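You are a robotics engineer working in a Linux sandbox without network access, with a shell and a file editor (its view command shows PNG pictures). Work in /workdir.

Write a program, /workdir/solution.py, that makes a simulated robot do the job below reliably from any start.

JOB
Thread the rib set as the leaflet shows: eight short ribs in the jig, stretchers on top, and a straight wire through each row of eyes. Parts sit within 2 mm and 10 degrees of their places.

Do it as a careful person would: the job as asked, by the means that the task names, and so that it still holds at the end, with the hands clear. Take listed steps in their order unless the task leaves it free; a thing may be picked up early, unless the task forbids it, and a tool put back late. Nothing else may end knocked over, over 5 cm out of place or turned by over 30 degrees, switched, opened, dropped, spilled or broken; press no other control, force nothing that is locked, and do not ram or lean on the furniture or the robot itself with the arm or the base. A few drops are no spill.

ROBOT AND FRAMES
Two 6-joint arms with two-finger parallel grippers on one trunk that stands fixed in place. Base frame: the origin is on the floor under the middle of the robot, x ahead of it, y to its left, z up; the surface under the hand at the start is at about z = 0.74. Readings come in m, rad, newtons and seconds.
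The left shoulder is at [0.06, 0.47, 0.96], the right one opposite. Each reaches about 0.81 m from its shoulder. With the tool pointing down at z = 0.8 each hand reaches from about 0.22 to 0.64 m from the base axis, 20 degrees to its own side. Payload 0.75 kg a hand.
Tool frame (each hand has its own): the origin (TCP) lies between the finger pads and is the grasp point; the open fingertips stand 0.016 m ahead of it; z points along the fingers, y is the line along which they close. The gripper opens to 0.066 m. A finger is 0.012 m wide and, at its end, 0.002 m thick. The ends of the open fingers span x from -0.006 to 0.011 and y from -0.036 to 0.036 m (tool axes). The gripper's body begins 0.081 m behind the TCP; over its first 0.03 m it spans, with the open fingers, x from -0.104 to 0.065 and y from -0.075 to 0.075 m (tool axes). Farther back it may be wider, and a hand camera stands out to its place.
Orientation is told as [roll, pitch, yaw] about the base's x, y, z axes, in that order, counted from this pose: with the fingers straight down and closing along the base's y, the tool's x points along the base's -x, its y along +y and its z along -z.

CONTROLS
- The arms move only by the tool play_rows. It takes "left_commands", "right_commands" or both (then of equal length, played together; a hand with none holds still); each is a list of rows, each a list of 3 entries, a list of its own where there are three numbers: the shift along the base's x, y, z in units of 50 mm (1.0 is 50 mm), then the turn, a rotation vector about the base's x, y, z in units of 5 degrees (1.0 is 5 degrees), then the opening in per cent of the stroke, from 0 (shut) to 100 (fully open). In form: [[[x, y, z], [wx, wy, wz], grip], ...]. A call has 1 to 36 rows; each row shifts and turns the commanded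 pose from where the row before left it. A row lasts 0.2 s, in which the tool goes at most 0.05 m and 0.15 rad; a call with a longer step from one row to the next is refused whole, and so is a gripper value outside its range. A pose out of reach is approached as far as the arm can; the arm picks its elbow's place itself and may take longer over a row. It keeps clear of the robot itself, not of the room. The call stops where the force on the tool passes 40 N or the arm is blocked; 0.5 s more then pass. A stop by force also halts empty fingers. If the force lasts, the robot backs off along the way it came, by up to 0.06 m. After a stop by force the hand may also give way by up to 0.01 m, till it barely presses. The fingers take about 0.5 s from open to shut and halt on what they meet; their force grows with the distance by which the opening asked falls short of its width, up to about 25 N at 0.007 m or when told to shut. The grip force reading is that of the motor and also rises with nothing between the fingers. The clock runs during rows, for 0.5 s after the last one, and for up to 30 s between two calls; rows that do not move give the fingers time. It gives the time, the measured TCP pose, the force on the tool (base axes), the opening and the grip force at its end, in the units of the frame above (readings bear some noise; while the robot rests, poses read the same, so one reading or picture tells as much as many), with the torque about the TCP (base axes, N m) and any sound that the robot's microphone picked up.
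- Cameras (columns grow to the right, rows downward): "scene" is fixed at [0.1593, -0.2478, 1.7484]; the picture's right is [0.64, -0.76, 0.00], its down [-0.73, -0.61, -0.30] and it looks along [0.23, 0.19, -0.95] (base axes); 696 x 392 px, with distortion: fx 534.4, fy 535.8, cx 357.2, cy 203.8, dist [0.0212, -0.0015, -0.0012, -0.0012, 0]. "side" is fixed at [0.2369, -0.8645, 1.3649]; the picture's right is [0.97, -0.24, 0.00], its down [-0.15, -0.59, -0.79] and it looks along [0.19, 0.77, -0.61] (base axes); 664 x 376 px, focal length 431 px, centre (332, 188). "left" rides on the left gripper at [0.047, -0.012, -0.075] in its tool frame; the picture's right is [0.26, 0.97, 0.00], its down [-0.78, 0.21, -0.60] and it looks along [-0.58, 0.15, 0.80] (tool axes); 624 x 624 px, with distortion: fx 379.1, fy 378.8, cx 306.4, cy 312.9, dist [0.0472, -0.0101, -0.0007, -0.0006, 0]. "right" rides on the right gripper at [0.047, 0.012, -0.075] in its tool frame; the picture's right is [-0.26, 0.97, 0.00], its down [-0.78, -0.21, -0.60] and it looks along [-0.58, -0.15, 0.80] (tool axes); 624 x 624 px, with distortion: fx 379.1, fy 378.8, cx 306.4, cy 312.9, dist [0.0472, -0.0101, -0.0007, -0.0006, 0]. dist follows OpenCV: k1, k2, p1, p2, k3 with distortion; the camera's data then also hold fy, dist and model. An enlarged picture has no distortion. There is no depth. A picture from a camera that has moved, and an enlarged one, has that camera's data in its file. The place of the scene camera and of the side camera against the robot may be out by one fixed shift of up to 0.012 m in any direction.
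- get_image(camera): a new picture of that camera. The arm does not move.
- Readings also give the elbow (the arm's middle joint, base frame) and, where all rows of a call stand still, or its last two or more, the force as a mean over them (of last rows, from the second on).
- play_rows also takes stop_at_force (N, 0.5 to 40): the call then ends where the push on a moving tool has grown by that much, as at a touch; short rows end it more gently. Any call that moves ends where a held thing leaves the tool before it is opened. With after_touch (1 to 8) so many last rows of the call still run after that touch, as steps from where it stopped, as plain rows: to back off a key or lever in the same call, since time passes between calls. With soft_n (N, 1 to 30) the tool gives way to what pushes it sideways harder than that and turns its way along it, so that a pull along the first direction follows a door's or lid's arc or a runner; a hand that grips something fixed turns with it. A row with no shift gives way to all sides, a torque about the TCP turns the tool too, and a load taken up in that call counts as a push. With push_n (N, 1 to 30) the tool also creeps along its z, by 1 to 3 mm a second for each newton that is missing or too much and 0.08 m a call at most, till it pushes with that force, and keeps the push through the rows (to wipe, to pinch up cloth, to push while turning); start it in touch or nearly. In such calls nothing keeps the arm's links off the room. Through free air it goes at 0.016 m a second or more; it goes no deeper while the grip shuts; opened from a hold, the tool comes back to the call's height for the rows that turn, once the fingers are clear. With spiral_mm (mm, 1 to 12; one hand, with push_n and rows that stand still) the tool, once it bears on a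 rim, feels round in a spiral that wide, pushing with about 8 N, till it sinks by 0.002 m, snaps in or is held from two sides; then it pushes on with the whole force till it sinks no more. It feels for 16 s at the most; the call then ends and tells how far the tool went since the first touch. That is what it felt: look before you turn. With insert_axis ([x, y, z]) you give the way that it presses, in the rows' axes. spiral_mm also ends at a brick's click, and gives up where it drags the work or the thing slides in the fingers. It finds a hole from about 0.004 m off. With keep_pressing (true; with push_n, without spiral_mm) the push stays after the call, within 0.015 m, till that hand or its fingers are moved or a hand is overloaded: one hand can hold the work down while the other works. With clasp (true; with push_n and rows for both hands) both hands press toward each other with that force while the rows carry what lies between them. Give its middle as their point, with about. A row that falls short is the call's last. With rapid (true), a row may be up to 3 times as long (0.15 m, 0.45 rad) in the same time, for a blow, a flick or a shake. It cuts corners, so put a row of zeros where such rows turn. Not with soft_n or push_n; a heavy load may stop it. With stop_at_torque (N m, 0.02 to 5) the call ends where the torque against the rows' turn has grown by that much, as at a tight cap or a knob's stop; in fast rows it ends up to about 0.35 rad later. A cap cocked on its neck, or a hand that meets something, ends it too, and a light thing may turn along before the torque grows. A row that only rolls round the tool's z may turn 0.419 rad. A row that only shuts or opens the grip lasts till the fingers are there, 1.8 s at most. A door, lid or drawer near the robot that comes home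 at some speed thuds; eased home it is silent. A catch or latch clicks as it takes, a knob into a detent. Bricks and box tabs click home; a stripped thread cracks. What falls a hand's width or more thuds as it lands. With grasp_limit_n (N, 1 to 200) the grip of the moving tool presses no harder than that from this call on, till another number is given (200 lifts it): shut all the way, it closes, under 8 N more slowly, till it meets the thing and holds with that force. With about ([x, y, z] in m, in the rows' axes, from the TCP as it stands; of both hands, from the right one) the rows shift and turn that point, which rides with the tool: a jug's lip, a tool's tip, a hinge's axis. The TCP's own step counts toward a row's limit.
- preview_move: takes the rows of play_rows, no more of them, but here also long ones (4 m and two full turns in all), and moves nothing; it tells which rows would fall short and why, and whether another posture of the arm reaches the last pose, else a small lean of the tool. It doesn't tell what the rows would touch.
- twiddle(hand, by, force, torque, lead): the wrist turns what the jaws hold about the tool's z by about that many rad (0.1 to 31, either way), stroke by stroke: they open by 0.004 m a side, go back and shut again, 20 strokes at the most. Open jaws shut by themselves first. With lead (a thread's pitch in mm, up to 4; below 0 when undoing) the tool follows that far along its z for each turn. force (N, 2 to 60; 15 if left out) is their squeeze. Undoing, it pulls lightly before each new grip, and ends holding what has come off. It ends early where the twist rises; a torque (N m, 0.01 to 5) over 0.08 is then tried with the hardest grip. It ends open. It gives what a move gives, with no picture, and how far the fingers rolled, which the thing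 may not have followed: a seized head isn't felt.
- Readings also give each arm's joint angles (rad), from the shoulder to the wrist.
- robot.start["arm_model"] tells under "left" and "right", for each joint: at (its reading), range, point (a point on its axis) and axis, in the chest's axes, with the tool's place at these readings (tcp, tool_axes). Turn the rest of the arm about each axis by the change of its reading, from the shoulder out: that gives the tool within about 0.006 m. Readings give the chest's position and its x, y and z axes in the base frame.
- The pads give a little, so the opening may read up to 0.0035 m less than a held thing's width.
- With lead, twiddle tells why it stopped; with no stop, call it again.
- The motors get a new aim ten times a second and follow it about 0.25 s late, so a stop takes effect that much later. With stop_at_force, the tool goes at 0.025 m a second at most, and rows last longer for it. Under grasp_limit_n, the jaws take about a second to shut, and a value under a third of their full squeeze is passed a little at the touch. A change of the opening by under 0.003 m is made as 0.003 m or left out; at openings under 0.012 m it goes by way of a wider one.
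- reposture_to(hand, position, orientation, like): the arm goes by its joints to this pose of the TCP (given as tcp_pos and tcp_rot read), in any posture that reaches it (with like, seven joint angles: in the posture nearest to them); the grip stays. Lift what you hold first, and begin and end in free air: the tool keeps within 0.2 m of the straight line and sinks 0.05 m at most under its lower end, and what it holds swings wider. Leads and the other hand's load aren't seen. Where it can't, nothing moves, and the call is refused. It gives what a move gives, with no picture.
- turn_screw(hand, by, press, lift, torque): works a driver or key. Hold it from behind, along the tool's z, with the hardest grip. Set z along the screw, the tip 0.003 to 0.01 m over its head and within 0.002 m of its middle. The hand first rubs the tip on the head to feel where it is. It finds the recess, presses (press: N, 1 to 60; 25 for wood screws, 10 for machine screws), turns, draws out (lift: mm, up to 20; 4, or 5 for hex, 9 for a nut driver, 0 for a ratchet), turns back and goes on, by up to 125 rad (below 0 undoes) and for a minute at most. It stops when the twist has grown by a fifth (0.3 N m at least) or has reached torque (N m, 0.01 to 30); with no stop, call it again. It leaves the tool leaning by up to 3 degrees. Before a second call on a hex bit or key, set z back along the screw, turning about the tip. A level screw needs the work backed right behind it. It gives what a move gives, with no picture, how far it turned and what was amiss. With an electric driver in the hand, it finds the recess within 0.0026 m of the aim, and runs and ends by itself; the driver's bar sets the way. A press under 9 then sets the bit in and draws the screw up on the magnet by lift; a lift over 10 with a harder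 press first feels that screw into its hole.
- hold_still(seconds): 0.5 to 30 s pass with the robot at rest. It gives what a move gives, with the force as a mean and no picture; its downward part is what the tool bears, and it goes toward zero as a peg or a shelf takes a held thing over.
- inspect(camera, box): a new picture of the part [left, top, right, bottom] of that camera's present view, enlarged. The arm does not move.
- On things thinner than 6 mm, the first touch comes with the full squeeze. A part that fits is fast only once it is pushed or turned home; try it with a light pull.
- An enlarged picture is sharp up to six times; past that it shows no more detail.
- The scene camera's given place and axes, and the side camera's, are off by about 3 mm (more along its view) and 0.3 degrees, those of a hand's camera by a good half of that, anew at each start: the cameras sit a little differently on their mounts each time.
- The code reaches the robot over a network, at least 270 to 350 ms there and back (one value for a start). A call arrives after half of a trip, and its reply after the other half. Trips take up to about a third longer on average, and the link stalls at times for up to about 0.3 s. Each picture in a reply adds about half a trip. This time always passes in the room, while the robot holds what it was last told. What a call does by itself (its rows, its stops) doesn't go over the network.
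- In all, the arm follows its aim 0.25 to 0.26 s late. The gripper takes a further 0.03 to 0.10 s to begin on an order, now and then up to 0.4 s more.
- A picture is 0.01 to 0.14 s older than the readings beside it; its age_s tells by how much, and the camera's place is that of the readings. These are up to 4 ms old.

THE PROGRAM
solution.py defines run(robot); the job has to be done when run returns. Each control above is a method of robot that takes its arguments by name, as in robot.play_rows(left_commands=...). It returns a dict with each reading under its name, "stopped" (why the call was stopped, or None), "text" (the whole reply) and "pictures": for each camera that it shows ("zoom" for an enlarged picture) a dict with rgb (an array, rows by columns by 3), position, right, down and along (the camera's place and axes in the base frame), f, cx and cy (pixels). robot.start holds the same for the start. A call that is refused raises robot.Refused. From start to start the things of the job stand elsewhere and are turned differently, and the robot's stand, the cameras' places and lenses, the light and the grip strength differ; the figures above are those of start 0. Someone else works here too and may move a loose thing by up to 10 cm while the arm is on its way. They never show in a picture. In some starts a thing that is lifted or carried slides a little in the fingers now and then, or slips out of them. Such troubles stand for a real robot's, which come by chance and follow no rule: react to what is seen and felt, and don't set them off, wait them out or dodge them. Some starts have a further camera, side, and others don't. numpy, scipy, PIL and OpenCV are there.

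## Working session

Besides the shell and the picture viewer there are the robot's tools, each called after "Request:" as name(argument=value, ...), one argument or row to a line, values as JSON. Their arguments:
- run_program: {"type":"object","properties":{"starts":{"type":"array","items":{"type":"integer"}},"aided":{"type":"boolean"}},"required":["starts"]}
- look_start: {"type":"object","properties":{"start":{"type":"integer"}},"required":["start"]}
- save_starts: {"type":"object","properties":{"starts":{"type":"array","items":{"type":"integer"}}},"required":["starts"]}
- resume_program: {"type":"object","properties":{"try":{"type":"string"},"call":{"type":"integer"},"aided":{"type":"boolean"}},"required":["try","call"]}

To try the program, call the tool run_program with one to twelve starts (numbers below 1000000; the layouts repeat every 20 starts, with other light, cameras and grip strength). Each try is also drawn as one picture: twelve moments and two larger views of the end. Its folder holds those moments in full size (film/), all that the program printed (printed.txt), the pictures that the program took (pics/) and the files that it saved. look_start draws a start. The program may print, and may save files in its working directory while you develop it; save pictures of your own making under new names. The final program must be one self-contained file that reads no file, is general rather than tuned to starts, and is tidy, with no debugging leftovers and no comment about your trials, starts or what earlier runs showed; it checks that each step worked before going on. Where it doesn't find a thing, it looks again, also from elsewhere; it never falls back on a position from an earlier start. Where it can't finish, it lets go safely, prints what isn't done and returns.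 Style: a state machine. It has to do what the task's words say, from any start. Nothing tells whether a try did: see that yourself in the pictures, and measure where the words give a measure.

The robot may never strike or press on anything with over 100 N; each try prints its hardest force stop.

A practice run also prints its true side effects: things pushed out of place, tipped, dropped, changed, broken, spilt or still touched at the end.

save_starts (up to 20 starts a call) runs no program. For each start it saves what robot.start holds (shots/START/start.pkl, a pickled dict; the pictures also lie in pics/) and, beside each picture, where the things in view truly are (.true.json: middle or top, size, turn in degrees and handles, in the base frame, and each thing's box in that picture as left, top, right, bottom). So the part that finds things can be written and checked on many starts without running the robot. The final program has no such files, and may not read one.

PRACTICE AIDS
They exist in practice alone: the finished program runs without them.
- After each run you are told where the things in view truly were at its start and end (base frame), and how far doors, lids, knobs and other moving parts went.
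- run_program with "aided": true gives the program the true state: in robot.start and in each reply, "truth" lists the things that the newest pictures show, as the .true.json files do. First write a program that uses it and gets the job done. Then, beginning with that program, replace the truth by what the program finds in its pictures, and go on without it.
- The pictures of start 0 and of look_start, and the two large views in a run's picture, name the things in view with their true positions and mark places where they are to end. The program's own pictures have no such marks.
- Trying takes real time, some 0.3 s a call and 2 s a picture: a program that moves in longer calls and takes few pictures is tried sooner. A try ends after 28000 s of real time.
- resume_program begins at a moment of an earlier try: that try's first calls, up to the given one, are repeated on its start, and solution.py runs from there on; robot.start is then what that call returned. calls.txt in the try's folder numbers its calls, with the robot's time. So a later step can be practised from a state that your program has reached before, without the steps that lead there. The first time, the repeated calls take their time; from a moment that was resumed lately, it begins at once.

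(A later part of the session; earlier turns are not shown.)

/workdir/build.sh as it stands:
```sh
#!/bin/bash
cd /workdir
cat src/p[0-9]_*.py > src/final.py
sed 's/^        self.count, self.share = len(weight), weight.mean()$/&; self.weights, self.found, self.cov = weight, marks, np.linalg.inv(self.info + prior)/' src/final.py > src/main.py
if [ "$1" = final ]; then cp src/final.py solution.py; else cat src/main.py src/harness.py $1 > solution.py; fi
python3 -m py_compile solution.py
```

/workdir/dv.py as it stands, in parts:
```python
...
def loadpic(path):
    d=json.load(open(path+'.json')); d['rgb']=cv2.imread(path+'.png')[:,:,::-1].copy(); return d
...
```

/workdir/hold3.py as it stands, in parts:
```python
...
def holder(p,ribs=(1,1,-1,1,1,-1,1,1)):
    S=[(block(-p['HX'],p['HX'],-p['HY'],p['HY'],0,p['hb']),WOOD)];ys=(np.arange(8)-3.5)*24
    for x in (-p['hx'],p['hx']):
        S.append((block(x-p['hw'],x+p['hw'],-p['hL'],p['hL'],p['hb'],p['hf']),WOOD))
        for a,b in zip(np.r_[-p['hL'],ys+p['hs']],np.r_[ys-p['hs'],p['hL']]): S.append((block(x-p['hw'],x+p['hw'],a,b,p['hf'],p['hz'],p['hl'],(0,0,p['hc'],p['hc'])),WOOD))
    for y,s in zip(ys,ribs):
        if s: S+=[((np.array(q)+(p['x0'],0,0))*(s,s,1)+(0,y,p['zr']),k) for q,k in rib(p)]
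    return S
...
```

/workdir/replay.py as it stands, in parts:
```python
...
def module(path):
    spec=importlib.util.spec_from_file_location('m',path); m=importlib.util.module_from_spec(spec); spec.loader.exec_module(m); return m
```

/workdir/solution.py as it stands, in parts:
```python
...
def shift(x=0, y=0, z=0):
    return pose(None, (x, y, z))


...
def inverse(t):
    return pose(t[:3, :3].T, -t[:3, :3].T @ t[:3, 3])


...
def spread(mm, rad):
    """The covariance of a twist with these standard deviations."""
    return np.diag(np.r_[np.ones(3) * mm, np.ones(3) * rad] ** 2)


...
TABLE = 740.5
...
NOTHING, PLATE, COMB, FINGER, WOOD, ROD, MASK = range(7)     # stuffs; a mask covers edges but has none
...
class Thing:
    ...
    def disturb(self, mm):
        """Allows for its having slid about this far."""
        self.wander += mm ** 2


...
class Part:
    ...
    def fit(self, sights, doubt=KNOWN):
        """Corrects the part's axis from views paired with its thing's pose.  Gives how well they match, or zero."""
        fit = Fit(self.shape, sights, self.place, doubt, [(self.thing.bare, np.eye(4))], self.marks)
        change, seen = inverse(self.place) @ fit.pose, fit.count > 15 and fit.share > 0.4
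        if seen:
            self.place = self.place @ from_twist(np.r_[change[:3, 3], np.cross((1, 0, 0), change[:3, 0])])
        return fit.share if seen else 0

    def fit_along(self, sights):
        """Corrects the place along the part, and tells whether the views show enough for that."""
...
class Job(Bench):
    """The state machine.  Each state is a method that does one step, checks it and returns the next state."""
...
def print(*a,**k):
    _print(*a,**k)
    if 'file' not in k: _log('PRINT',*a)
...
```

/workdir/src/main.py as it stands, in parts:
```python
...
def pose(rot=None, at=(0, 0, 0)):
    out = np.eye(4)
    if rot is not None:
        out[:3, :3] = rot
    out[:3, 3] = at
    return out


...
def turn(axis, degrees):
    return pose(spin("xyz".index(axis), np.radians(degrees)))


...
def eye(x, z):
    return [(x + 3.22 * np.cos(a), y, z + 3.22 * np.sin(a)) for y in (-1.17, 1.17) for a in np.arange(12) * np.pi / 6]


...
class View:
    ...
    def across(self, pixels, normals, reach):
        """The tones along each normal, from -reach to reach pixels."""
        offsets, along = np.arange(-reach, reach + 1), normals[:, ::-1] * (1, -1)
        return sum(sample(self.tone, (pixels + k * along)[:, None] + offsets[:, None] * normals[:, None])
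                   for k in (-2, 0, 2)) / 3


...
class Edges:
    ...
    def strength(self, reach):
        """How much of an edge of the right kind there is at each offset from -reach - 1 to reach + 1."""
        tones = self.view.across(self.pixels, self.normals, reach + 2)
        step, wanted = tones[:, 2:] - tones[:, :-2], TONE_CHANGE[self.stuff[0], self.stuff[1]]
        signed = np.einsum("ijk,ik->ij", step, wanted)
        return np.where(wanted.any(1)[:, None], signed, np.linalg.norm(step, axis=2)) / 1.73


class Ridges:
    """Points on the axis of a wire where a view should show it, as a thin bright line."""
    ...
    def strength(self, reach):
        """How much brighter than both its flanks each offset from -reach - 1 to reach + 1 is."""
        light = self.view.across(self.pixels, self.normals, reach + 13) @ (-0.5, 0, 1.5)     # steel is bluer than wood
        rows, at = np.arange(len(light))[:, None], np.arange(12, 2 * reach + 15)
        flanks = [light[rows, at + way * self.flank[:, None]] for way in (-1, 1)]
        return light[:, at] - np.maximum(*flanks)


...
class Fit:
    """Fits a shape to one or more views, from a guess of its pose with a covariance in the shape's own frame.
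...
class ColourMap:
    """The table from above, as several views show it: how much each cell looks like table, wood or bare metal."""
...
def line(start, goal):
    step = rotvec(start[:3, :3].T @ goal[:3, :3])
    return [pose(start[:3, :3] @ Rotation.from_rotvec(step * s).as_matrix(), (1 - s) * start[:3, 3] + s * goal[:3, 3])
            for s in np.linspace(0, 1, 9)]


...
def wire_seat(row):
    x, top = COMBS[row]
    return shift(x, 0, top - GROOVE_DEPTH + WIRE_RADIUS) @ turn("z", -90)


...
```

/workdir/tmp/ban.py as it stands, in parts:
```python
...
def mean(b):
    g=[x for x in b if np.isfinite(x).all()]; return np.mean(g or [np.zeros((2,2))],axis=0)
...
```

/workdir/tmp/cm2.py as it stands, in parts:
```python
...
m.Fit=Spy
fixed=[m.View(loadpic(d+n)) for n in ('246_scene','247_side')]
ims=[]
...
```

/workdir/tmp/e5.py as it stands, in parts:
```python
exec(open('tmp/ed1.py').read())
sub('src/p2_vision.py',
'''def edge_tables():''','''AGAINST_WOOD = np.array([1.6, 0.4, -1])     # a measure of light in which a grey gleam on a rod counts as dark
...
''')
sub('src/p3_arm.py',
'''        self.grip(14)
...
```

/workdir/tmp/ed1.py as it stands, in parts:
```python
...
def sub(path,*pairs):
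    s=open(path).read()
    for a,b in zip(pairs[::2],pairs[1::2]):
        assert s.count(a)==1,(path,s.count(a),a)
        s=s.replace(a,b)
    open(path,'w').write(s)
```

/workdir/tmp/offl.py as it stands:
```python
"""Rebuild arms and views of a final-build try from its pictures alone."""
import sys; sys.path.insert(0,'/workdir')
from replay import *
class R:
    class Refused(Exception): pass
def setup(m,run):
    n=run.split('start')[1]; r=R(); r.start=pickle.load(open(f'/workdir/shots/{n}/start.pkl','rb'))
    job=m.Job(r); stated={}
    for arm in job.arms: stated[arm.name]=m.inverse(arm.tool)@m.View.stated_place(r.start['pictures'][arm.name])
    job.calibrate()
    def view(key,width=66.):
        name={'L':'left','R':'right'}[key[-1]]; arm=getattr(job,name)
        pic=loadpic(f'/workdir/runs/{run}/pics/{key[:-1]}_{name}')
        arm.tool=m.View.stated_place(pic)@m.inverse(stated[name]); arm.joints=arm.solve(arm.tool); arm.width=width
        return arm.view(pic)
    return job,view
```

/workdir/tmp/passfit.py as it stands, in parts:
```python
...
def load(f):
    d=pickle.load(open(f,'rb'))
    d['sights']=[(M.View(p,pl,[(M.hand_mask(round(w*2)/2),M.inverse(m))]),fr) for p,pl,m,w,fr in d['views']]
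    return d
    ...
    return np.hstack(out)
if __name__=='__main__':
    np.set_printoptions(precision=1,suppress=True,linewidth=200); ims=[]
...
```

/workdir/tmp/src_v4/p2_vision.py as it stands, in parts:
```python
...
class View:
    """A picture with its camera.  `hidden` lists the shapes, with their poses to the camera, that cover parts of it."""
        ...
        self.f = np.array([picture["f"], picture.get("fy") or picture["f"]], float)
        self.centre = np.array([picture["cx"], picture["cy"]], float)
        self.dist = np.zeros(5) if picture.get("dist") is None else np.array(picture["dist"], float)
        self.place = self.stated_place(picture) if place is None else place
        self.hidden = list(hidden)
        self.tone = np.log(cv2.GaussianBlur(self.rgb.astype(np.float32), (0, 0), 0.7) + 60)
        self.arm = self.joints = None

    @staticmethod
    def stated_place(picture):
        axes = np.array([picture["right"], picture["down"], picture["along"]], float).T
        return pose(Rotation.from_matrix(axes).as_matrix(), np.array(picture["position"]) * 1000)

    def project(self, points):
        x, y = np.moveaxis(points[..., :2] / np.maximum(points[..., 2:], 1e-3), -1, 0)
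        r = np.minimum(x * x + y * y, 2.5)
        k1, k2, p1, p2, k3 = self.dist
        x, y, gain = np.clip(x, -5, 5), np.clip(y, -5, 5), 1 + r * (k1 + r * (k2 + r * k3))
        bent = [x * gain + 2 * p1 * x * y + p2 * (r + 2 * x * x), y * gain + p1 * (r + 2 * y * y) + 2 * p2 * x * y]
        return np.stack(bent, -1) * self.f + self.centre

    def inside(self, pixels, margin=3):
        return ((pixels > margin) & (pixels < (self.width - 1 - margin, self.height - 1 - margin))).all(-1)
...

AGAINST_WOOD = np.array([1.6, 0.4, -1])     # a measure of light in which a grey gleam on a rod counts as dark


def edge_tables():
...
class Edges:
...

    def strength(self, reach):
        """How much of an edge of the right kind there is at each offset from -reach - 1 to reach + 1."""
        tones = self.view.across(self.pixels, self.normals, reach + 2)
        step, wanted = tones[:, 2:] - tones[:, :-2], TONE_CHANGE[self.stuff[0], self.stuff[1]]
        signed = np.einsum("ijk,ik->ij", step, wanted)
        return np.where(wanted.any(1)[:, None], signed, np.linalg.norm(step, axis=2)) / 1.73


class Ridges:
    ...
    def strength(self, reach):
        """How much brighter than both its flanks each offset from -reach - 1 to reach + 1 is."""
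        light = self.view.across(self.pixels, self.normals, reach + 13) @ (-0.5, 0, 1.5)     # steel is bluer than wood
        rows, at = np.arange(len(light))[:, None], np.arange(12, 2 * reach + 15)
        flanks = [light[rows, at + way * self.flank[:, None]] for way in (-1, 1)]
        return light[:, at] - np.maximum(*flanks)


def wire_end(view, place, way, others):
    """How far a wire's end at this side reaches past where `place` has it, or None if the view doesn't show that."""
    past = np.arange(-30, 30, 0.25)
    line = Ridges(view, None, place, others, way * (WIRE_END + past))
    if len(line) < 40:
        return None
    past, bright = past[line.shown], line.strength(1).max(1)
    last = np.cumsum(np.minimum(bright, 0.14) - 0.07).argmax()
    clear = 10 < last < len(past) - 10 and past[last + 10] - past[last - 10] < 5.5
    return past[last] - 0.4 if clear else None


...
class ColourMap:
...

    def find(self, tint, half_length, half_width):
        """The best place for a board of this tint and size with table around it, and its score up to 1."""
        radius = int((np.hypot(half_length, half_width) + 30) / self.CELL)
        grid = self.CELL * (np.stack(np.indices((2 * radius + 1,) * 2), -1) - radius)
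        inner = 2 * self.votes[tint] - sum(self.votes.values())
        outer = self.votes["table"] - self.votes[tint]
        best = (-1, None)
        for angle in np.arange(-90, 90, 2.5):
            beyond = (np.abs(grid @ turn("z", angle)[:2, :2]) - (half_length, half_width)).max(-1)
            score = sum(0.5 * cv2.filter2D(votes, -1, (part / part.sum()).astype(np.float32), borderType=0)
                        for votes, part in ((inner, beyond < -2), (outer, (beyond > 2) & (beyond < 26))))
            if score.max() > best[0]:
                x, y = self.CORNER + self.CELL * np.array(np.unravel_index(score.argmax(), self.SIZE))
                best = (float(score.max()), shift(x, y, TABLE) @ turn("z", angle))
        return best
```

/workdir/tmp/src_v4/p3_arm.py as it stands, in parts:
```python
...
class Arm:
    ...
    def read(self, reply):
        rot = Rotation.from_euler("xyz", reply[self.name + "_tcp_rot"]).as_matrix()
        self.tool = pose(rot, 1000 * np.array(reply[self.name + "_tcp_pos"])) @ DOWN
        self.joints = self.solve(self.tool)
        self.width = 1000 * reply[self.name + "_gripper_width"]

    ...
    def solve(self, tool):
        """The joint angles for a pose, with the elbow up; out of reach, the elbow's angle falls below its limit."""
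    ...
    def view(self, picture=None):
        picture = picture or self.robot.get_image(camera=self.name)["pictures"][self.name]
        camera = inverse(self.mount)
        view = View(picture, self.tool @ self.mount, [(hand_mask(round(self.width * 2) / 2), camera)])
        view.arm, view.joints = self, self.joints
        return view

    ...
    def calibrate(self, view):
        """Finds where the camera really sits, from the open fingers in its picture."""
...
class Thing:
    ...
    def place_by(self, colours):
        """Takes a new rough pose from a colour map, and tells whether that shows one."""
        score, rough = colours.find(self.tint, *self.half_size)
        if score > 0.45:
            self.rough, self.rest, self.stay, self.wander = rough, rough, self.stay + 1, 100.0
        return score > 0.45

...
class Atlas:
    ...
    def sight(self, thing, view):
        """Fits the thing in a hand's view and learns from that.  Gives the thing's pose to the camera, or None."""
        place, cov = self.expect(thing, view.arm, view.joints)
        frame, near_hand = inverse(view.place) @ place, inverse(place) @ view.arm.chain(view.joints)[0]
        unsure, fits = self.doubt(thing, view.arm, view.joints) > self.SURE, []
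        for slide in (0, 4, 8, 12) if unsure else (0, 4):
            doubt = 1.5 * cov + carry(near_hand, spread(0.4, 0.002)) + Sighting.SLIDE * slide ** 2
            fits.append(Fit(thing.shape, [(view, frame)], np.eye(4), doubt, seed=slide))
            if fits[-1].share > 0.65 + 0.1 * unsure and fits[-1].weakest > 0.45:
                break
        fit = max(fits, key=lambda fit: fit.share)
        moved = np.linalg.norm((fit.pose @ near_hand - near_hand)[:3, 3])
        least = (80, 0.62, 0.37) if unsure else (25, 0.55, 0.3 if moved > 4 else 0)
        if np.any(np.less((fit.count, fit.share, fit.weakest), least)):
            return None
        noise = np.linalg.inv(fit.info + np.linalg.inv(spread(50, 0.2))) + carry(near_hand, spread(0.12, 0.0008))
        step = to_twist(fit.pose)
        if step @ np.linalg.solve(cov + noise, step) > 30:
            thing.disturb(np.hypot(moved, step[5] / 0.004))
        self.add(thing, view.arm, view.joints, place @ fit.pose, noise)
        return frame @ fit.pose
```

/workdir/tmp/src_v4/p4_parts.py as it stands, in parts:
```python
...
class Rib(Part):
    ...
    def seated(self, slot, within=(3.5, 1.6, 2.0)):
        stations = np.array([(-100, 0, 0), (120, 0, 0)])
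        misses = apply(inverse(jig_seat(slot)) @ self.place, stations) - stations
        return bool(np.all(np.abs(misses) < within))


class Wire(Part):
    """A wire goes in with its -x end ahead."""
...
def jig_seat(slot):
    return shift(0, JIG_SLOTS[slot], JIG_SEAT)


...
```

```bash
cd /workdir && python3 - <<'E'
exec(open('tmp/ed1.py').read())
sub('src/p2_vision.py',
'''AGAINST_WOOD = np.array([1.6, 0.4, -1])     # a measure of light in which a grey gleam on a rod counts as dark
''','''AGAINST_WOOD = np.array([1.6, 0.4, -1])     # a measure of light in which a grey gleam on a rod counts as dark
BURNT_OUT = np.log(245 + 60)                # the tone of red from which on bright wood loses its tint
''',
'''        signed = np.einsum("ijk,ik->ij", step, wanted)
        return np.where(wanted.any(1)[:, None], signed, np.linalg.norm(step, axis=2)) / 1.73
''','''        outline = np.isin(self.stuff, (NOTHING, WOOD)).all(0)[:, None]
        known = wanted.any(1)[:, None] & ~(outline & (maximum_filter1d(tones[:, 1:-1, 0], 7) > BURNT_OUT))
        return np.where(known, np.einsum("ijk,ik->ij", step, wanted), np.linalg.norm(step, axis=2)) / 1.73
''',
'''            score = sum(0.5 * cv2.filter2D(votes, -1, (part / part.sum()).astype(np.float32), borderType=0)
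''','''            score = sum(0.5 * cv2.filter2D(votes, -1, np.float32(part / part.sum()), borderType=cv2.BORDER_REPLICATE)
''')
sub('src/p3_arm.py',
'''        least = (80, 0.62, 0.37) if unsure else (25, 0.55, 0.3 if moved > 4 else 0)
        if np.any(np.less((fit.count, fit.share, fit.weakest), least)):
            return None
''','''        limits = [(80, 0.62, 0.37)] if unsure else [(25, 0.55, 0.3)] if moved > 4 else [(25, 0.55, 0), (150, 0.45, 0.3)]
        if np.less((fit.count, fit.share, fit.weakest), limits).any(1).all():
            return None
''')
E
./build.sh final; cp solution.py tmp/cand.py; cp tmp/final_v4.py solution.py
cd tmp && python3 cm2.py /workdir/tmp/cand.py | awk '!s[$0]++ || /->/'
cat > wb1.py <<'E'
"""Wire holder and rib holder: first sight from the colour map, old against new, on every whole try."""
from offl import *
from multiprocessing import Pool
mods=[module('/workdir/tmp/final_v4.py'),module('/workdir/tmp/cand.py')]
def prep(m,run):
    d=f'/workdir/runs/{run}/pics/'
    pics={os.path.basename(f)[4:-4]:loadpic(f[:-4]) for f in glob.glob(d+'000_*.png')}
    r=R(); r.start={'pictures':pics}
    for n in ('left','right'): r.start.update({n+'_tcp_rot':[0,0,0],n+'_tcp_pos':[.3,0,1],n+'_gripper_width':.066})
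    job=m.Job(r); nominal={a.name:a.mount.copy() for a in job.arms}
    def put(arm,pic): arm.tool=m.View.stated_place(pic)@m.inverse(nominal[arm.name]); arm.joints=arm.solve(arm.tool)
    for a in job.arms: put(a,pics[a.name])
    job.calibrate()
    def view(f):
        arm=getattr(job,f.split('_')[-1]); pic=loadpic(f); put(arm,pic); return arm.view(pic)
    return job,view
def listing(run):
    fs=sorted((f[:-5] for f in glob.glob(f'/workdir/runs/{run}/pics/*.json') if '/000_' not in f and f.endswith(('left.json','right.json'))),key=lambda f:int(os.path.basename(f).split('_')[0]))
    return [(f,np.array(json.load(open(f+'.json'))['position'])*1000) for f in fs]
def work(run):
    out=[run]; L=listing(run)
    for m in mods:
        job,view=prep(m,run); fits=[]
        F=m.Fit
        if not hasattr(m,'F0'): m.F0=F
        class Spy(m.F0):
            def __init__(s,*a,**k): super().__init__(*a,**k); fits.append(s)
        m.Fit=Spy
        res=[]
        if job.jig.rest is None or job.wire_rack.rest is None or job.rack.rest is None: out.append([t.rest is not None for t in (job.jig,job.rack,job.wire_rack)]); continue
        for f,p in L[:2]: job.atlas.sight(job.jig,view(f))
        for f,p in L[2:4]:
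            fits.clear(); ok=job.atlas.sight(job.rack,view(f)) is not None; b=max(fits,key=lambda x:x.share); res.append((ok,round(b.share,2),round(b.weakest,2)))
        w=job.wire_rack.rest[:3,3]; jy=job.jig.rest[1,3]
        c=[f for f,p in L if f.endswith('right') and 945<p[2]<990 and int(os.path.basename(f).split('_')[0])>150 and abs(np.hypot(*(p[:2]-w[:2]))-115)<25 and np.hypot(p[0]-job.jig.rest[0,3],p[1]-jy+180)>45]
        for f in c[:2]:
            fits.clear(); ok=job.atlas.sight(job.wire_rack,view(f)) is not None; b=max(fits,key=lambda x:x.share); res.append((ok,round(b.share,2),round(b.weakest,2)))
        out.append((w[:2].round().tolist(),res))
    return out
if __name__=='__main__':
    runs=[os.path.basename(d) for k in ('017','018','036','039','040','045','046') for d in sorted(glob.glob(f'/workdir/runs/{k}_start*'))]
    with Pool(2) as p: res=p.map(work,runs)
    pickle.dump(res,open('wb1.pkl','wb'))
E
time OMP_NUM_THREADS=1 OPENBLAS_NUM_THREADS=1 python3 wb1.py; python3 - <<'E'
import pickle,numpy as np
res=pickle.load(open('/workdir/tmp/wb1.pkl','rb')); print(len(res))
A=[];
for run,a,b in res:
    if isinstance(a,list) or isinstance(b,list): print('unplaced',run,a if isinstance(a,list) else a[0],b if isinstance(b,list) else b[0]); continue
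    if np.abs(np.subtract(a[0],b[0])).max()>1: print('place differs',run,a[0],b[0]); continue
    for k,(x,y) in enumerate(zip(a[1],b[1])):
        A.append((k,*x,*y))
        if not x[0] or not y[0] or abs(x[2]-y[2])>.1: print(run,k,[float(v) for v in x],[float(v) for v in y])
A=np.array(A,float); print(len(A),'old',A[:,1:4].mean(0).round(3),'new',A[:,4:].mean(0).round(3))
E
```

```text
005L True 010R True 038L True 043R True 068L True 072R True 230R True 234L True 237R True 
251R [ 402. -320.  740.] -67.5
    fit 246 0.91 0.82 [17.  11.   1.2] [ 0.7  1.4 -5.7]
  -> True
257R [ 402. -320.  740.] -67.5
    fit 227 0.85 0.79 [17.8 10.8 -0. ] [-0.1  0.1 -5.9]
  -> True
262R [ 398. -316.  740.] -70.0
    fit 238 0.92 0.84 [23.7 14.8  0.8] [ 0.7  0.3 -3.3]
  -> True
268R [ 398. -316.  740.] -70.0
    fit 194 0.86 0.81 [19.2 13.   0.9] [-0.   0.  -3.3]
  -> True
277R [ 398. -316.  740.] -70.0
    fit 232 0.87 0.83 [ 0.2 -1.4 -0.6] [-0.2  0.   0.1]
  -> True
284R [ 406. -320.  740.] -67.5
    fit 245 0.91 0.82 [13.6  6.1  1.1] [ 0.2  0.1 -5.7]
  -> True
80
017_start104 2 [0.0, 0.56, 0.12] [0.0, 0.55, 0.05]
017_start105 3 [1.0, 0.89, 0.75] [1.0, 0.93, 0.87]
039_start103312 0 [0.0, 0.8, 0.31] [0.0, 0.8, 0.36]
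039_start158817 2 [1.0, 0.83, 0.55] [1.0, 0.86, 0.78]
039_start158817 3 [1.0, 0.8, 0.51] [1.0, 0.88, 0.83]
040_start261905 0 [0.0, 0.83, 0.36] [0.0, 0.83, 0.36]
040_start294209 3 [1.0, 0.8, 0.7] [1.0, 0.86, 0.81]
045_start410720 0 [0.0, 0.69, 0.32] [0.0, 0.69, 0.32]
place differs 045_start421821 [650.0, -644.0] [298.0, 260.0]
046_start531831 0 [0.0, 0.99, 0.98] [0.0, 0.99, 0.99]
046_start597437 2 [0.0, 0.51, 0.15] [0.0, 0.51, 0.15]
314 old [0.981 0.864 0.747] new [0.981 0.864 0.749]
real	2m41.990s
user	5m9.556s
sys	0m1.394s
```

```bash
cd /workdir && ls shots | wc -l && python3 -c "
import json;print(json.load(open('shots/421821/pics/000_side.true.json')))" | cut -c1-700; cat > tmp/cm3.py <<'E'
from offl import *
from multiprocessing import Pool
m=module('/workdir/tmp/cand.py')
def truth(n):
    T={}
    for f in glob.glob(f'/workdir/shots/{n}/pics/*.true.json'):
        j=json.load(open(f)); j=j if isinstance(j,list) else j.get('things',j.get('truth'))
        for t in j: T[t['name']]=np.array(t.get('centre',t.get('top')))[:2]*1000
    return T
def maps(cm,tint,hl,hw):
    radius=int((np.hypot(hl,hw)+30)/cm.CELL); grid=cm.CELL*(np.stack(np.indices((2*radius+1,)*2),-1)-radius)
    inner=2*cm.votes[tint]-sum(cm.votes.values()); outer=cm.votes['table']-cm.votes[tint]
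    f=lambda v,p,b:cv2.filter2D(v,-1,np.float32(p/p.sum()),borderType=b)
    out=[[],[]]
    for a in np.arange(-90,90,2.5):
        loc=grid@m.turn('z',a)[:2,:2]; beyond=(np.abs(loc)-(hl,hw)).max(-1); ring=(beyond>2)&(beyond<26)
        out[0].append(.5*f(inner,beyond<-2,0)+.5*f(outer,ring,0))
        out[1].append(.5*f(inner,beyond<-2,0)+.5*np.minimum(*[f(outer,ring&(s*loc[...,1]>0),0) for s in (1,-1)]))
    return [np.max(o,0) for o in out]
def work(n):
    r=R(); r.start=pickle.load(open(f'/workdir/shots/{n}/start.pkl','rb')); job=m.Job(r); P=r.start['pictures']; T=truth(n); res=[]
    for drop in (False,True):
        if drop and 'side' not in P: continue
        views=[m.View(p) for k,p in P.items() if k=='scene' or k=='side' and not drop]
        for arm in job.arms:
            if arm.calibrated or arm.calibrate(arm.view(P[arm.name])): views.append(arm.view(P[arm.name]))
        cm=m.ColourMap(views); cells=cm.CORNER+cm.CELL*np.stack(np.indices(cm.SIZE),-1)
        for th,name in ((job.jig,'threading jig'),(job.rack,'long rib holder'),(job.wire_rack,'wire holder')):
            if name not in T: continue
            d=np.linalg.norm(cells-T[name],axis=-1); row=[n,drop,name]
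            for s in maps(cm,th.tint,*th.half_size): row+=[s[d<40].max(),s[d>100].max(),d.ravel()[s.argmax()]]
            res.append(row)
    return res
if __name__=='__main__':
    with Pool(2) as p: res=sum(p.map(work,sorted(os.listdir('/workdir/shots'))),[])
    pickle.dump(res,open('cm3.pkl','wb'))
    for name in ('threading jig','long rib holder','wire holder'):
        A=np.array([r[3:] for r in res if r[2]==name]); print(name,len(A))
        for k,tag in ((0,'old'),(3,'new')):
            print('  ',tag,'true',np.percentile(A[:,k],[0,5,25,50]).round(2),'false',np.percentile(A[:,k+1],[50,95,100]).round(2),'wrong',(A[:,k+2]>45).sum(),'err',np.percentile(A[:,k+2],[50,90]).round(1))
E
cd tmp; time OMP_NUM_THREADS=1 OPENBLAS_NUM_THREADS=1 python3 cm3.py
```

```text
60
{'time_s': 0.0, 'things': [{'name': 'threading jig', 'centre': [0.41, -0.015, 0.756], 'size': [0.21, 0.32, 0.032], 'yaw': -90.0, 'tilt': 0, 'foot_top_z': [0.74, 0.772], 'box': [282, 168, 392, 247]}, {'name': 'short black rib', 'centre': [0.407, 0.329, 0.764], 'size': [0.004, 0.283, 0.012], 'yaw': -90.0, 'tilt': 0, 'foot_top_z': [0.758, 0.77], 'box': [251, 134, 312, 163]}, {'name': 'short black rib', 'centre': [0.407, 0.305, 0.764], 'size': [0.004, 0.283, 0.012], 'yaw': -90.0, 'tilt': 0, 'foot_top_z': [0.758, 0.77], 'box': [254, 139, 312, 167]}, {'name': 'short black rib', 'centre': [0.413, 0.281, 0.764], 'size': [0.004, 0.283, 0.012], 'yaw': 90.0, 'tilt': 0, 'foot_top_z': [0.758, 0.77], 'box
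threading jig 120
   old true [0.56 0.6  0.67 0.73] false [0.36 0.44 0.48] wrong 0 err [ 9.2 14.4]
   new true [0.5  0.57 0.66 0.71] false [0.3  0.36 0.39] wrong 0 err [ 8.1 13.6]
long rib holder 120
   old true [0.48 0.66 0.71 0.76] false [0.33 0.42 0.45] wrong 0 err [ 9.  14.3]
   new true [0.4  0.63 0.69 0.74] false [0.31 0.41 0.43] wrong 0 err [ 9.2 14.9]
wire holder 106
   old true [0.31 0.45 0.59 0.67] false [0.49 0.54 0.55] wrong 8 err [10.  17.9]
   new true [0.3  0.43 0.56 0.65] false [0.32 0.36 0.4 ] wrong 2 err [ 9.5 17. ]
real	2m30.090s
user	4m39.223s
sys	0m0.755s
```

```bash
cd /workdir && python3 - <<'E'
exec(open('tmp/ed1.py').read())
sub('src/p2_vision.py',
'''            beyond = (np.abs(grid @ turn("z", angle)[:2, :2]) - (half_length, half_width)).max(-1)
            score = sum(0.5 * cv2.filter2D(votes, -1, np.float32(part / part.sum()), borderType=cv2.BORDER_REPLICATE)
                        for votes, part in ((inner, beyond < -2), (outer, (beyond > 2) & (beyond < 26))))
''','''            x, y = np.moveaxis(grid @ turn("z", angle)[:2, :2], -1, 0)
            beyond = np.maximum(np.abs(x) - half_length, np.abs(y) - half_width)
            sides = [self.mean(outer, (beyond > 2) & (beyond < 26) & side) for side in (y > 0, y < 0)]
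            score = (self.mean(inner, beyond < -2) + np.minimum(*sides)) / 2
''',
'''    def find(self, tint, half_length, half_width):
''','''    @staticmethod
    def mean(votes, patch):
        """The mean of the votes under a patch, with its middle on each cell in turn."""
        return cv2.filter2D(votes, -1, np.float32(patch / patch.sum()), borderType=cv2.BORDER_REPLICATE)

    def find(self, tint, half_length, half_width):
''',
'''                x, y = self.CORNER + self.CELL * np.array(np.unravel_index(score.argmax(), self.SIZE))
                best = (float(score.max()), shift(x, y, TABLE) @ turn("z", angle))
''','''                middle = self.CORNER + self.CELL * np.array(np.unravel_index(score.argmax(), self.SIZE))
                best = (float(score.max()), shift(*middle, TABLE) @ turn("z", angle))
''')
sub('src/p3_arm.py','''        if score > 0.45:
''','''        if score > 0.4:
''','return score > 0.45','return score > 0.4')
E
./build.sh final; cp solution.py tmp/cand.py; cp tmp/final_v4.py solution.py; sed -n '/^class Wire/,/^def jig_seat/p' src/p4_parts.py
cd tmp; cat > br1.py <<'E'
import offl,replay
from offl import *
m=module(sys.argv[1]); np.set_printoptions(suppress=True,precision=1,linewidth=170)
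run='045_start421821'; d=f'/workdir/runs/{run}/pics/'
for gain in (1,1.1,1.2,1.3):
    def lp(p):
        x=replay.loadpic(p); x['rgb']=np.clip(x['rgb']*float(gain),0,255).astype(np.uint8); return x
    offl.loadpic=lp
    job,view=setup(m,run); print('gain',gain,'first guess',None if job.wire_rack.rest is None else job.wire_rack.rest[:2,3])
    print('  jig',[job.atlas.sight(job.jig,view(k)) is not None for k in ('005L','010R','038L','043R')],'rack',end=' ')
    S=[(v,job.atlas.sight(job.rack,v)) for v in map(view,('014L','017L'))]; print([f is not None for v,f in S],end=' ')
    S=[s for s in S if s[1] is not None]
    print('ribs',[None if r is None else int(np.sign(r.place[0,0])) for r in (m.Rib.find(job.rack,m.shift(0,y,m.RACK_SEAT),S) for y in m.RACK_SLOTS)] if S else None)
    S=[(v,job.atlas.sight(job.jig,v)) for v in map(view,('230R','234L'))]; S=[s for s in S if s[1] is not None]
    print('  seated',len(S),[None if r is None else int(r.seated(k)) for k,r in enumerate(m.Rib.find(job.jig,m.jig_seat(k),S) for k in range(8))])
    cm=m.ColourMap([m.View(lp(d+n)) for n in ('246_scene','247_side')]+[view('249R')]); s,p=cm.find('wood',115,37.5); print('  map',round(s,2),p[:2,3]); job.wire_rack.place_by(cm)
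    for pair in (('251R','257R'),('284R','286R')):
        S=[(v,job.atlas.sight(job.wire_rack,v)) for v in map(view,pair)]; S=[s for s in S if s[1] is not None]
        out=[]
        for y in m.WIRE_SLOTS:
            w=m.Wire(job.wire_rack,m.shift(0,y,m.WIRE_SEAT)); sh=w.fit(S,m.spread((1,1.5,.8),(.01,.004,.012))) if S else 0
            out.append((round(float(sh),2),w.place[1:3,3],[None if (e:=m.wire_end(v,f@w.place,way,[(job.wire_rack.cover,f)])) is None else round(float(way*e),1) for v,f in S for way in (1,-1)]))
        print('  wires',len(S),*out)
E
python3 br1.py cand.py
```

```text
class Wire(Part):
    """A wire goes in with its -x end ahead."""

    name, shape, mask, marks = "wire", None, WIRE_MASK, Ridges
    half_length, depth, least_width, squeeze = WIRE_END, 4.0, -1.0, 3
    most_skew = 0.005   # pads that stand askew twist the wire in its holder, where it can wedge
    coarseness, play = 0.0, spread((1, 0.15, 0.2), (0.002, 0.04, 0.001))
    HOLD = 18.0         # behind the middle, so that the wire's weight is over the comb when the fingers let go
    FED = WIRE_END + HOLD - 11      # the tip's depth in the comb when the fingers have come up to it
    PULLING_SQUEEZE = 10            # firmer than for feeding, in which the wire has to pivot between the pads
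    ENTRY = [(7, 2, 3), (9, 10, -3), (13, 5, -0.7)]     # depth, dip and sway, which work the tip to the groove's floor

    @staticmethod
    def offset(view, place, others):
        for way in sorted((1, -1), key=lambda way: np.linalg.norm(apply(place, (way * WIRE_END, 0, 0)))):
            past = wire_end(view, place, way, others)
            if past is not None:
                return way * past
        return None

    @classmethod
    def find(cls, thing, seat, sights):
        """The wire that the views show at or near a seat, or None."""
        wire = cls(thing, seat)
        found = wire.fit(sights, spread((1, 1.5, 0.8), (0.01, 0.004, 0.012))) and wire.fit_along(sights)
        return wire if found else None

    @staticmethod
    def pusher(lean, side, depth=11.0):
        """The pose at which the outer face of a shut finger stands upright against the wire's +x end."""
        face = FINGER_THICKNESS + depth * np.tan(np.radians(FINGER_SLOPE))
        return (shift(WIRE_END) @ turn("x", lean) @ turn("y", FINGER_SLOPE) @ turn("z", 90 * side) @ DOWN
                @ shift(-PAD_MIDDLE, -face * side, depth - FINGER_END))


def jig_seat(slot):
gain 1 first guess [ 406. -320.]
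  jig [True, True, True, True] rack [True, True] ribs [1, 1, -1, 1, 1, -1, 1, 1]
  seated 2 [1, 1, 1, 1, 1, 1, 1, 1]
  map 0.58 [ 406. -320.]
  wires 2 (0.84, array([18.1, 18.2]), [-12.9, 0.2, -20.6, None]) (0.88, array([-17.7,  18.2]), [-20.6, -0.3, -23.9, 0.9])
  wires 2 (0.92, array([18.1, 18. ]), [-7.2, None, -2.6, 0.2]) (0.95, array([-17.9,  17.9]), [-5.7, 0.2, -1.4, -0.6])
gain 1.1 first guess [ 406. -320.]
  jig [True, True, True, True] rack [True, True] ribs [1, 1, -1, 1, 1, -1, 1, 1]
  seated 2 [1, 1, 1, 1, 1, 1, 1, 1]
  map 0.54 [ 406. -320.]
  wires 2 (0.78, array([18.1, 18.2]), [-15.4, 27.4, None, None]) (0.83, array([-17.7,  18.2]), [-22.9, -0.3, None, 0.4])
  wires 2 (0.91, array([18.1, 18.1]), [-12.4, None, -2.6, -0.1]) (0.94, array([-17.8,  17.9]), [-6.2, 0.2, -1.4, -0.8])
gain 1.2 first guess [ 406. -320.]
  jig [True, True, True, True] rack [True, True] ribs [1, 1, -1, 1, 1, -1, 1, 1]
  seated 2 [1, 1, 1, 1, 1, 1, 1, 1]
  map 0.45 [498. 252.]
  wires 0 (0.0, array([18. , 17.9]), []) (0.0, array([-18. ,  17.9]), [])
  wires 0 (0.0, array([18. , 17.9]), []) (0.0, array([-18. ,  17.9]), [])
gain 1.3 first guess [ 406. -320.]
  jig [True, True, True, True] rack [True, True] ribs [1, 1, -1, 1, 1, -1, 1, 1]
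  seated 2 [1, 1, 1, 1, 1, 1, 1, 1]
  map 0.52 [506. 248.]
  wires 0 (0.0, array([18. , 17.9]), []) (0.0, array([-18. ,  17.9]), [])
  wires 0 (0.0, array([18. , 17.9]), []) (0.0, array([-18. ,  17.9]), [])
```

```bash
cd /workdir/tmp && cat > we1.py <<'E'
"""Collects brightness profiles at wire ends whose true place is known: in the holder before any touch, and in the jig at the end."""
from wb1 import *
m=mods[1]
def profile(v,place,way,others):
    past=np.arange(-30,30,.25); line=m.Ridges(v,None,place,others,way*(m.WIRE_END+past))
    if len(line)<40: return None
    light=v.across(line.pixels,line.normals,14)@(-.5,0,1.5); rows=np.arange(len(light))
    fl=np.stack([light[rows,14+w*line.flank] for w in (-1,1)])
    return dict(past=past[line.shown],bright=line.strength(1).max(1),flanks=fl,mid=light[:,13:16].max(1),end=m.wire_end(v,place,way,others))
def work(run):
    L=listing(run); job,view=prep(m,run); out=[]
    if job.wire_rack.rest is None: return out
    num=lambda f:int(os.path.basename(f).split('_')[0])
    for f,p in L[:2]: job.atlas.sight(job.jig,view(f))
    w=job.wire_rack.rest[:3,3]; jy=job.jig.rest[1,3]
    c=[f for f,p in L if f.endswith('right') and 945<p[2]<990 and num(f)>150 and abs(np.hypot(*(p[:2]-w[:2]))-115)<25 and np.hypot(p[0]-job.jig.rest[0,3],p[1]-jy+180)>45]
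    S=[(v,job.atlas.sight(job.wire_rack,v),f) for f in c[:2] for v in [view(f)]]; S=[s for s in S if s[1] is not None]
    for y in m.WIRE_SLOTS:
        wi=m.Wire(job.wire_rack,m.shift(0,y,m.WIRE_SEAT))
        if S and wi.fit([s[:2] for s in S],m.spread((1,1.5,.8),(.01,.004,.012))):
            for v,fr,f in S:
                for way in (1,-1):
                    p=profile(v,fr@wi.place,way,[(job.wire_rack.cover,fr)])
                    if p: out.append(dict(p,run=run,pic=os.path.basename(f),where='holder',way=way))
    for f,p in L[-2:]: job.atlas.sight(job.jig,view(f))
    last=[f for f,p in L[:-2] if p[2]<945][-4:]
    for pair in (last[:2],last[2:]):
        S=[(v,job.atlas.sight(job.jig,v),f) for f in pair for v in [view(f)]]; S=[s for s in S if s[1] is not None]
        if not S: continue
        fit=m.Fit(None,[s[:2] for s in S],m.wire_seat(1),m.spread(.4,.004),[(m.COMB_MASK,np.eye(4))],m.Ridges)
        place=fit.pose@m.shift(-(m.inverse(m.wire_seat(1))@fit.pose)[0,3])
        for v,fr,f in S:
            way=-v.arm.side; p=profile(v,fr@place,way,[(job.jig.cover,fr)])
            if p: out.append(dict(p,run=run,pic=os.path.basename(f),where='jig',way=way))
    return out
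if __name__=='__main__':
    runs=[os.path.basename(d) for k in ('017','018','036','039','040','045','046') for d in sorted(glob.glob(f'/workdir/runs/{k}_start*'))]
    with Pool(2) as p: res=sum(p.map(work,runs),[])
    pickle.dump(res,open('we1.pkl','wb'))
E
time OMP_NUM_THREADS=1 OPENBLAS_NUM_THREADS=1 python3 we1.py; cat > we2.py <<'E'
import pickle,numpy as np
R=pickle.load(open('/workdir/tmp/we1.pkl','rb')); W=np.log(315)
for where in ('holder','jig'):
    r=[x for x in R if x['where']==where]; e=np.array([np.nan if x['end'] is None else x['end'] for x in r])
    print(where,len(r),'none',np.isnan(e).sum(),'pct',np.nanpercentile(e,[0,1,5,50,95,99,100]).round(1))
    def head(x,at): k=np.abs(x['past']-at)<2.5; return W-np.median(x['flanks'].max(0)[k]) if k.any() else np.nan
    h=np.array([head(x,x['end']+2.5) for x in r if x['end'] is not None and abs(x['end'])<=2.5]); print('  headroom beyond good ends',np.nanpercentile(h,[0,1,2,5,10,50]).round(2))
    for x in r:
        if x['end'] is not None and abs(x['end'])>2.5: print('  ',x['run'],x['pic'],x['way'],'end %.1f'%x['end'],'headroom %.2f'%head(x,x['end']+2.5))
E
python3 we2.py
```

```text
holder 632 none 11 pct [-23.9  -5.2  -1.4   0.1   0.6   0.8   0.8]
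  headroom beyond good ends [0.3  0.38 0.4  0.44 0.48 0.61]
   018_start1012 281_right 1 end -3.1 headroom 0.71
   036_start15603 226_right -1 end -2.6 headroom 0.39
   039_start158817 288_right 1 end -6.9 headroom 0.18
   039_start158817 290_right 1 end -10.4 headroom 0.18
   039_start215458 225_right 1 end -3.6 headroom 0.40
   040_start294209 247_right -1 end -3.4 headroom 0.33
   040_start327526 299_right -1 end -5.7 headroom 0.25
   045_start421821 251_right 1 end -12.9 headroom 0.17
   045_start421821 257_right 1 end -20.6 headroom 0.13
   045_start421821 251_right 1 end -21.4 headroom 0.15
   045_start421821 257_right 1 end -23.9 headroom 0.10
   046_start597437 293_right -1 end -2.9 headroom 0.27
   046_start597437 293_right -1 end -2.9 headroom 0.29
jig 311 none 0 pct [-1.4 -0.9 -0.6  0.1  0.8  1.1  1.4]
  headroom beyond good ends [0.35 0.39 0.4  0.47 0.52 0.65]
real	1m53.510s
user	3m39.272s
sys	0m0.972s
```

```bash
cd /workdir && python3 - <<'E'
exec(open('tmp/ed1.py').read())
sub('src/p2_vision.py',
'''BURNT_OUT = np.log(245 + 60)                # the tone of red from which on bright wood loses its tint
''','''WHITE = np.log(255 + 60)                    # the tone at which a picture burns out
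''',
'''        outline = np.isin(self.stuff, (NOTHING, WOOD)).all(0)[:, None]
        known = wanted.any(1)[:, None] & ~(outline & (maximum_filter1d(tones[:, 1:-1, 0], 7) > BURNT_OUT))
''','''        burnt = maximum_filter1d(tones[:, 1:-1, 0], 7) > WHITE - 0.03       # where wood is no warmer than the table
        known = wanted.any(1)[:, None] & ~(burnt & np.isin(self.stuff, (NOTHING, WOOD)).all(0)[:, None])
''',
'''    def strength(self, reach):
        """How much brighter than both its flanks each offset from -reach - 1 to reach + 1 is."""
        light = self.view''','''    def lights(self, reach):
        """The light at each offset from -reach - 1 to reach + 1, and that of the brighter of its flanks."""
        light = self.view''',
'''        return light[:, at] - np.maximum(*flanks)
''','''        return light[:, at], np.maximum(*flanks)

    def strength(self, reach):
        return np.subtract(*self.lights(reach))
''',
'''    past, bright = past[line.shown], line.strength(1).max(1)
    last = np.cumsum(np.minimum(bright, 0.14) - 0.07).argmax()
    clear = 10 < last < len(past) - 10 and past[last + 10] - past[last - 10] < 5.5
    return past[last] - 0.4 if clear else None
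''','''    past, (light, ground) = past[line.shown], line.lights(1)
    last = np.cumsum(np.minimum((light - ground).max(1), 0.14) - 0.07).argmax()
    clear = 10 < last < len(past) - 10 and past[last + 10] - past[last - 10] < 5.5
    glare = np.median(ground[last:last + 20]) > WHITE - 0.27       # in which a wire fades before its end
    return past[last] - 0.4 if clear and not glare else None
''')
E
./build.sh final; cp solution.py tmp/cand.py; cp tmp/final_v4.py solution.py
cd tmp; python3 br1.py cand.py | grep -v "jig\|seated" | head -8
cat > we3.py <<'E'
"""Match and along-offset of both slots, for the first and the second visit to the wire holder."""
from wb1 import *
m=mods[1]
def work(run):
    L=listing(run); job,view=prep(m,run); out=[]
    if job.wire_rack.rest is None: return [(run,'unplaced')]
    num=lambda f:int(os.path.basename(f).split('_')[0])
    for f,p in L[:2]: job.atlas.sight(job.jig,view(f))
    w=job.wire_rack.rest[:3,3]; jy=job.jig.rest[1,3]
    c=[f for f,p in L if f.endswith('right') and 945<p[2]<990 and num(f)>150 and abs(np.hypot(*(p[:2]-w[:2]))-115)<25 and np.hypot(p[0]-job.jig.rest[0,3],p[1]-jy+180)>45]
    for visit,pair in enumerate((c[:2],[f for f in c[-2:] if num(f)>num(c[0])+40])):
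        job.wire_rack.disturb(3)
        S=[(v,job.atlas.sight(job.wire_rack,v)) for v in map(view,pair)]; S=[s for s in S if s[1] is not None]
        for y in m.WIRE_SLOTS if S else ():
            wi=m.Wire(job.wire_rack,m.shift(0,y,m.WIRE_SEAT)); fit=m.Fit(None,S,wi.place,m.spread((1,1.5,.8),(.01,.004,.012)),[(job.wire_rack.bare,np.eye(4))],m.Ridges)
            wi.place=fit.pose; ok=wi.fit_along(S); out.append((run,visit,fit.share,ok,wi.place[0,3]))
    return out
if __name__=='__main__':
    runs=[os.path.basename(d) for k in ('017','018','036','039','040','045','046') for d in sorted(glob.glob(f'/workdir/runs/{k}_start*'))]
    with Pool(2) as p: res=sum(p.map(work,runs),[])
    print([r for r in res if len(r)==2]); res=[r for r in res if len(r)>2]
    first=[r for r in res if r[1]==0]; sec=[r for r in res if r[1]==1]
    print('first',len(first),'share',np.percentile([r[2] for r in first],[0,1,5,50]).round(2),'no end',[r for r in first if not r[3]],'along',np.percentile([r[4] for r in first],[0,1,5,50,95,99,100]).round(1))
    pairs=[sorted(sec[i:i+2],key=lambda r:r[2]) for i in range(0,len(sec),2)]
    print('empty',len(pairs),np.percentile([p[0][2] for p in pairs],[0,50,90,95,99,100]).round(2),'with an end',sum(p[0][3] for p in pairs),'full',np.percentile([p[1][2] for p in pairs],[0,5,50]).round(2),'no end',sum(not p[1][3] for p in pairs),'along',np.percentile([p[1][4] for p in pairs],[0,5,50,95,100]).round(1))
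    print([p[0] for p in pairs if p[0][2]>.35])
E
time OMP_NUM_THREADS=1 OPENBLAS_NUM_THREADS=1 python3 we3.py
```

```text
gain 1 first guess [ 406. -320.]
  map 0.58 [ 406. -320.]
  wires 2 (0.84, array([18.1, 18.2]), [None, 0.2, None, None]) (0.88, array([-17.7,  18.2]), [None, -0.3, None, 0.9])
  wires 2 (0.92, array([18.1, 18. ]), [None, None, -2.6, 0.2]) (0.95, array([-17.9,  17.9]), [None, -0.1, -1.4, -0.6])
gain 1.1 first guess [ 406. -320.]
  map 0.54 [ 406. -320.]
  wires 2 (0.78, array([18.1, 18.2]), [None, None, None, None]) (0.83, array([-17.7,  18.2]), [None, -0.3, None, 0.4])
  wires 2 (0.91, array([18.1, 18.1]), [None, None, -2.6, -0.1]) (0.94, array([-17.8,  17.9]), [None, 0.2, -1.4, -0.8])
[]
first 160 share [0.46 0.87 0.92 0.97] no end [] along [-2.3 -2.1 -0.6  0.   0.5  1.6  3. ]
empty 78 [0.   0.02 0.04 0.05 0.05 0.05] with an end 0 full [0.91 0.93 0.98] no end 0 along [-0.6 -0.5  0.1  0.7  3. ]
[]
real	1m38.224s
user	3m12.602s
sys	0m0.650s
```

```bash
cd /workdir && python3 - <<'E'
exec(open('tmp/ed1.py').read())
sub('src/p3_arm.py',
'''        limits = [(80, 0.62, 0.37)] if unsure else [(25, 0.55, 0.3)] if moved > 4 else [(25, 0.55, 0), (150, 0.45, 0.3)]
        if np.less((fit.count, fit.share, fit.weakest), limits).any(1).all():
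            return None
''','''        limits = [(80, 0.62, 0.37)] if unsure else [(25, 0.55, 0.3)]
        if not unsure and moved < 4:        # less will do for a fit that bears out what was expected
            limits = [(25, 0.55, 0), (150, 0.45, 0.3)]
        if not any(np.greater_equal((fit.count, fit.share, fit.weakest), least).all() for least in limits):
            return None
''')
sub('src/p4_parts.py',
'''        """The wire that the views show at or near a seat, or None."""
        wire = cls(thing, seat)
        found = wire.fit(sights, spread((1, 1.5, 0.8), (0.01, 0.004, 0.012))) and wire.fit_along(sights)
        return wire if found else None
''','''        """The wire that the views show at or near a seat, or None.  One with both ends in glare counts as centred."""
        wire = cls(thing, seat)
        match = wire.fit(sights, spread((1, 1.5, 0.8), (0.01, 0.004, 0.012)))
        return wire if match and (wire.fit_along(sights) or match > 0.75) else None
''')
E
./build.sh final; cp solution.py tmp/final_v5.py; diff tmp/final_v4.py solution.py; awk 'length>120' solution.py; python3 -m pyflakes solution.py 2>&1 | head; wc -l solution.py
```

```text
284a285
> WHITE = np.log(255 + 60)                    # the tone at which a picture burns out
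343,344c344,346
<         signed = np.einsum("ijk,ik->ij", step, wanted)
<         return np.where(wanted.any(1)[:, None], signed, np.linalg.norm(step, axis=2)) / 1.73
---
>         burnt = maximum_filter1d(tones[:, 1:-1, 0], 7) > WHITE - 0.03       # where wood is no warmer than the table
>         known = wanted.any(1)[:, None] & ~(burnt & np.isin(self.stuff, (NOTHING, WOOD)).all(0)[:, None])
>         return np.where(known, np.einsum("ijk,ik->ij", step, wanted), np.linalg.norm(step, axis=2)) / 1.73
363,364c365,366
<     def strength(self, reach):
<         """How much brighter than both its flanks each offset from -reach - 1 to reach + 1 is."""
---
>     def lights(self, reach):
>         """The light at each offset from -reach - 1 to reach + 1, and that of the brighter of its flanks."""
368c370,373
<         return light[:, at] - np.maximum(*flanks)
---
>         return light[:, at], np.maximum(*flanks)
> 
>     def strength(self, reach):
>         return np.subtract(*self.lights(reach))
377,378c382,383
<     past, bright = past[line.shown], line.strength(1).max(1)
<     last = np.cumsum(np.minimum(bright, 0.14) - 0.07).argmax()
---
>     past, (light, ground) = past[line.shown], line.lights(1)
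>     last = np.cumsum(np.minimum((light - ground).max(1), 0.14) - 0.07).argmax()
380c385,386
<     return past[last] - 0.4 if clear else None
---
>     glare = np.median(ground[last:last + 20]) > WHITE - 0.27       # in which a wire fades before its end
>     return past[last] - 0.4 if clear and not glare else None
522a529,533
>     @staticmethod
>     def mean(votes, patch):
>         """The mean of the votes under a patch, with its middle on each cell in turn."""
>         return cv2.filter2D(votes, -1, np.float32(patch / patch.sum()), borderType=cv2.BORDER_REPLICATE)
> 
531,533c542,545
<             beyond = (np.abs(grid @ turn("z", angle)[:2, :2]) - (half_length, half_width)).max(-1)
<             score = sum(0.5 * cv2.filter2D(votes, -1, (part / part.sum()).astype(np.float32), borderType=0)
<                         for votes, part in ((inner, beyond < -2), (outer, (beyond > 2) & (beyond < 26))))
---
>             x, y = np.moveaxis(grid @ turn("z", angle)[:2, :2], -1, 0)
>             beyond = np.maximum(np.abs(x) - half_length, np.abs(y) - half_width)
>             sides = [self.mean(outer, (beyond > 2) & (beyond < 26) & side) for side in (y > 0, y < 0)]
>             score = (self.mean(inner, beyond < -2) + np.minimum(*sides)) / 2
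535,536c547,548
<                 x, y = self.CORNER + self.CELL * np.array(np.unravel_index(score.argmax(), self.SIZE))
<                 best = (float(score.max()), shift(x, y, TABLE) @ turn("z", angle))
---
>                 middle = self.CORNER + self.CELL * np.array(np.unravel_index(score.argmax(), self.SIZE))
>                 best = (float(score.max()), shift(*middle, TABLE) @ turn("z", angle))
811c823
<         if score > 0.45:
---
>         if score > 0.4:
813c825
<         return score > 0.45
---
>         return score > 0.4
906,907c918,921
<         least = (80, 0.62, 0.37) if unsure else (25, 0.55, 0.3 if moved > 4 else 0)
<         if np.any(np.less((fit.count, fit.share, fit.weakest), least)):
---
>         limits = [(80, 0.62, 0.37)] if unsure else [(25, 0.55, 0.3)]
>         if not unsure and moved < 4:        # less will do for a fit that bears out what was expected
>             limits = [(25, 0.55, 0), (150, 0.45, 0.3)]
>         if not any(np.greater_equal((fit.count, fit.share, fit.weakest), least).all() for least in limits):
1023c1037
<         """The wire that the views show at or near a seat, or None."""
---
>         """The wire that the views show at or near a seat, or None.  One with both ends in glare counts as centred."""
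1025,1026c1039,1040
<         found = wire.fit(sights, spread((1, 1.5, 0.8), (0.01, 0.004, 0.012))) and wire.fit_along(sights)
<         return wire if found else None
---
>         match = wire.fit(sights, spread((1, 1.5, 0.8), (0.01, 0.004, 0.012)))
>         return wire if match and (wire.fit_along(sights) or match > 0.75) else None
python3.13: No module named pyflakes
1642 solution.py
```

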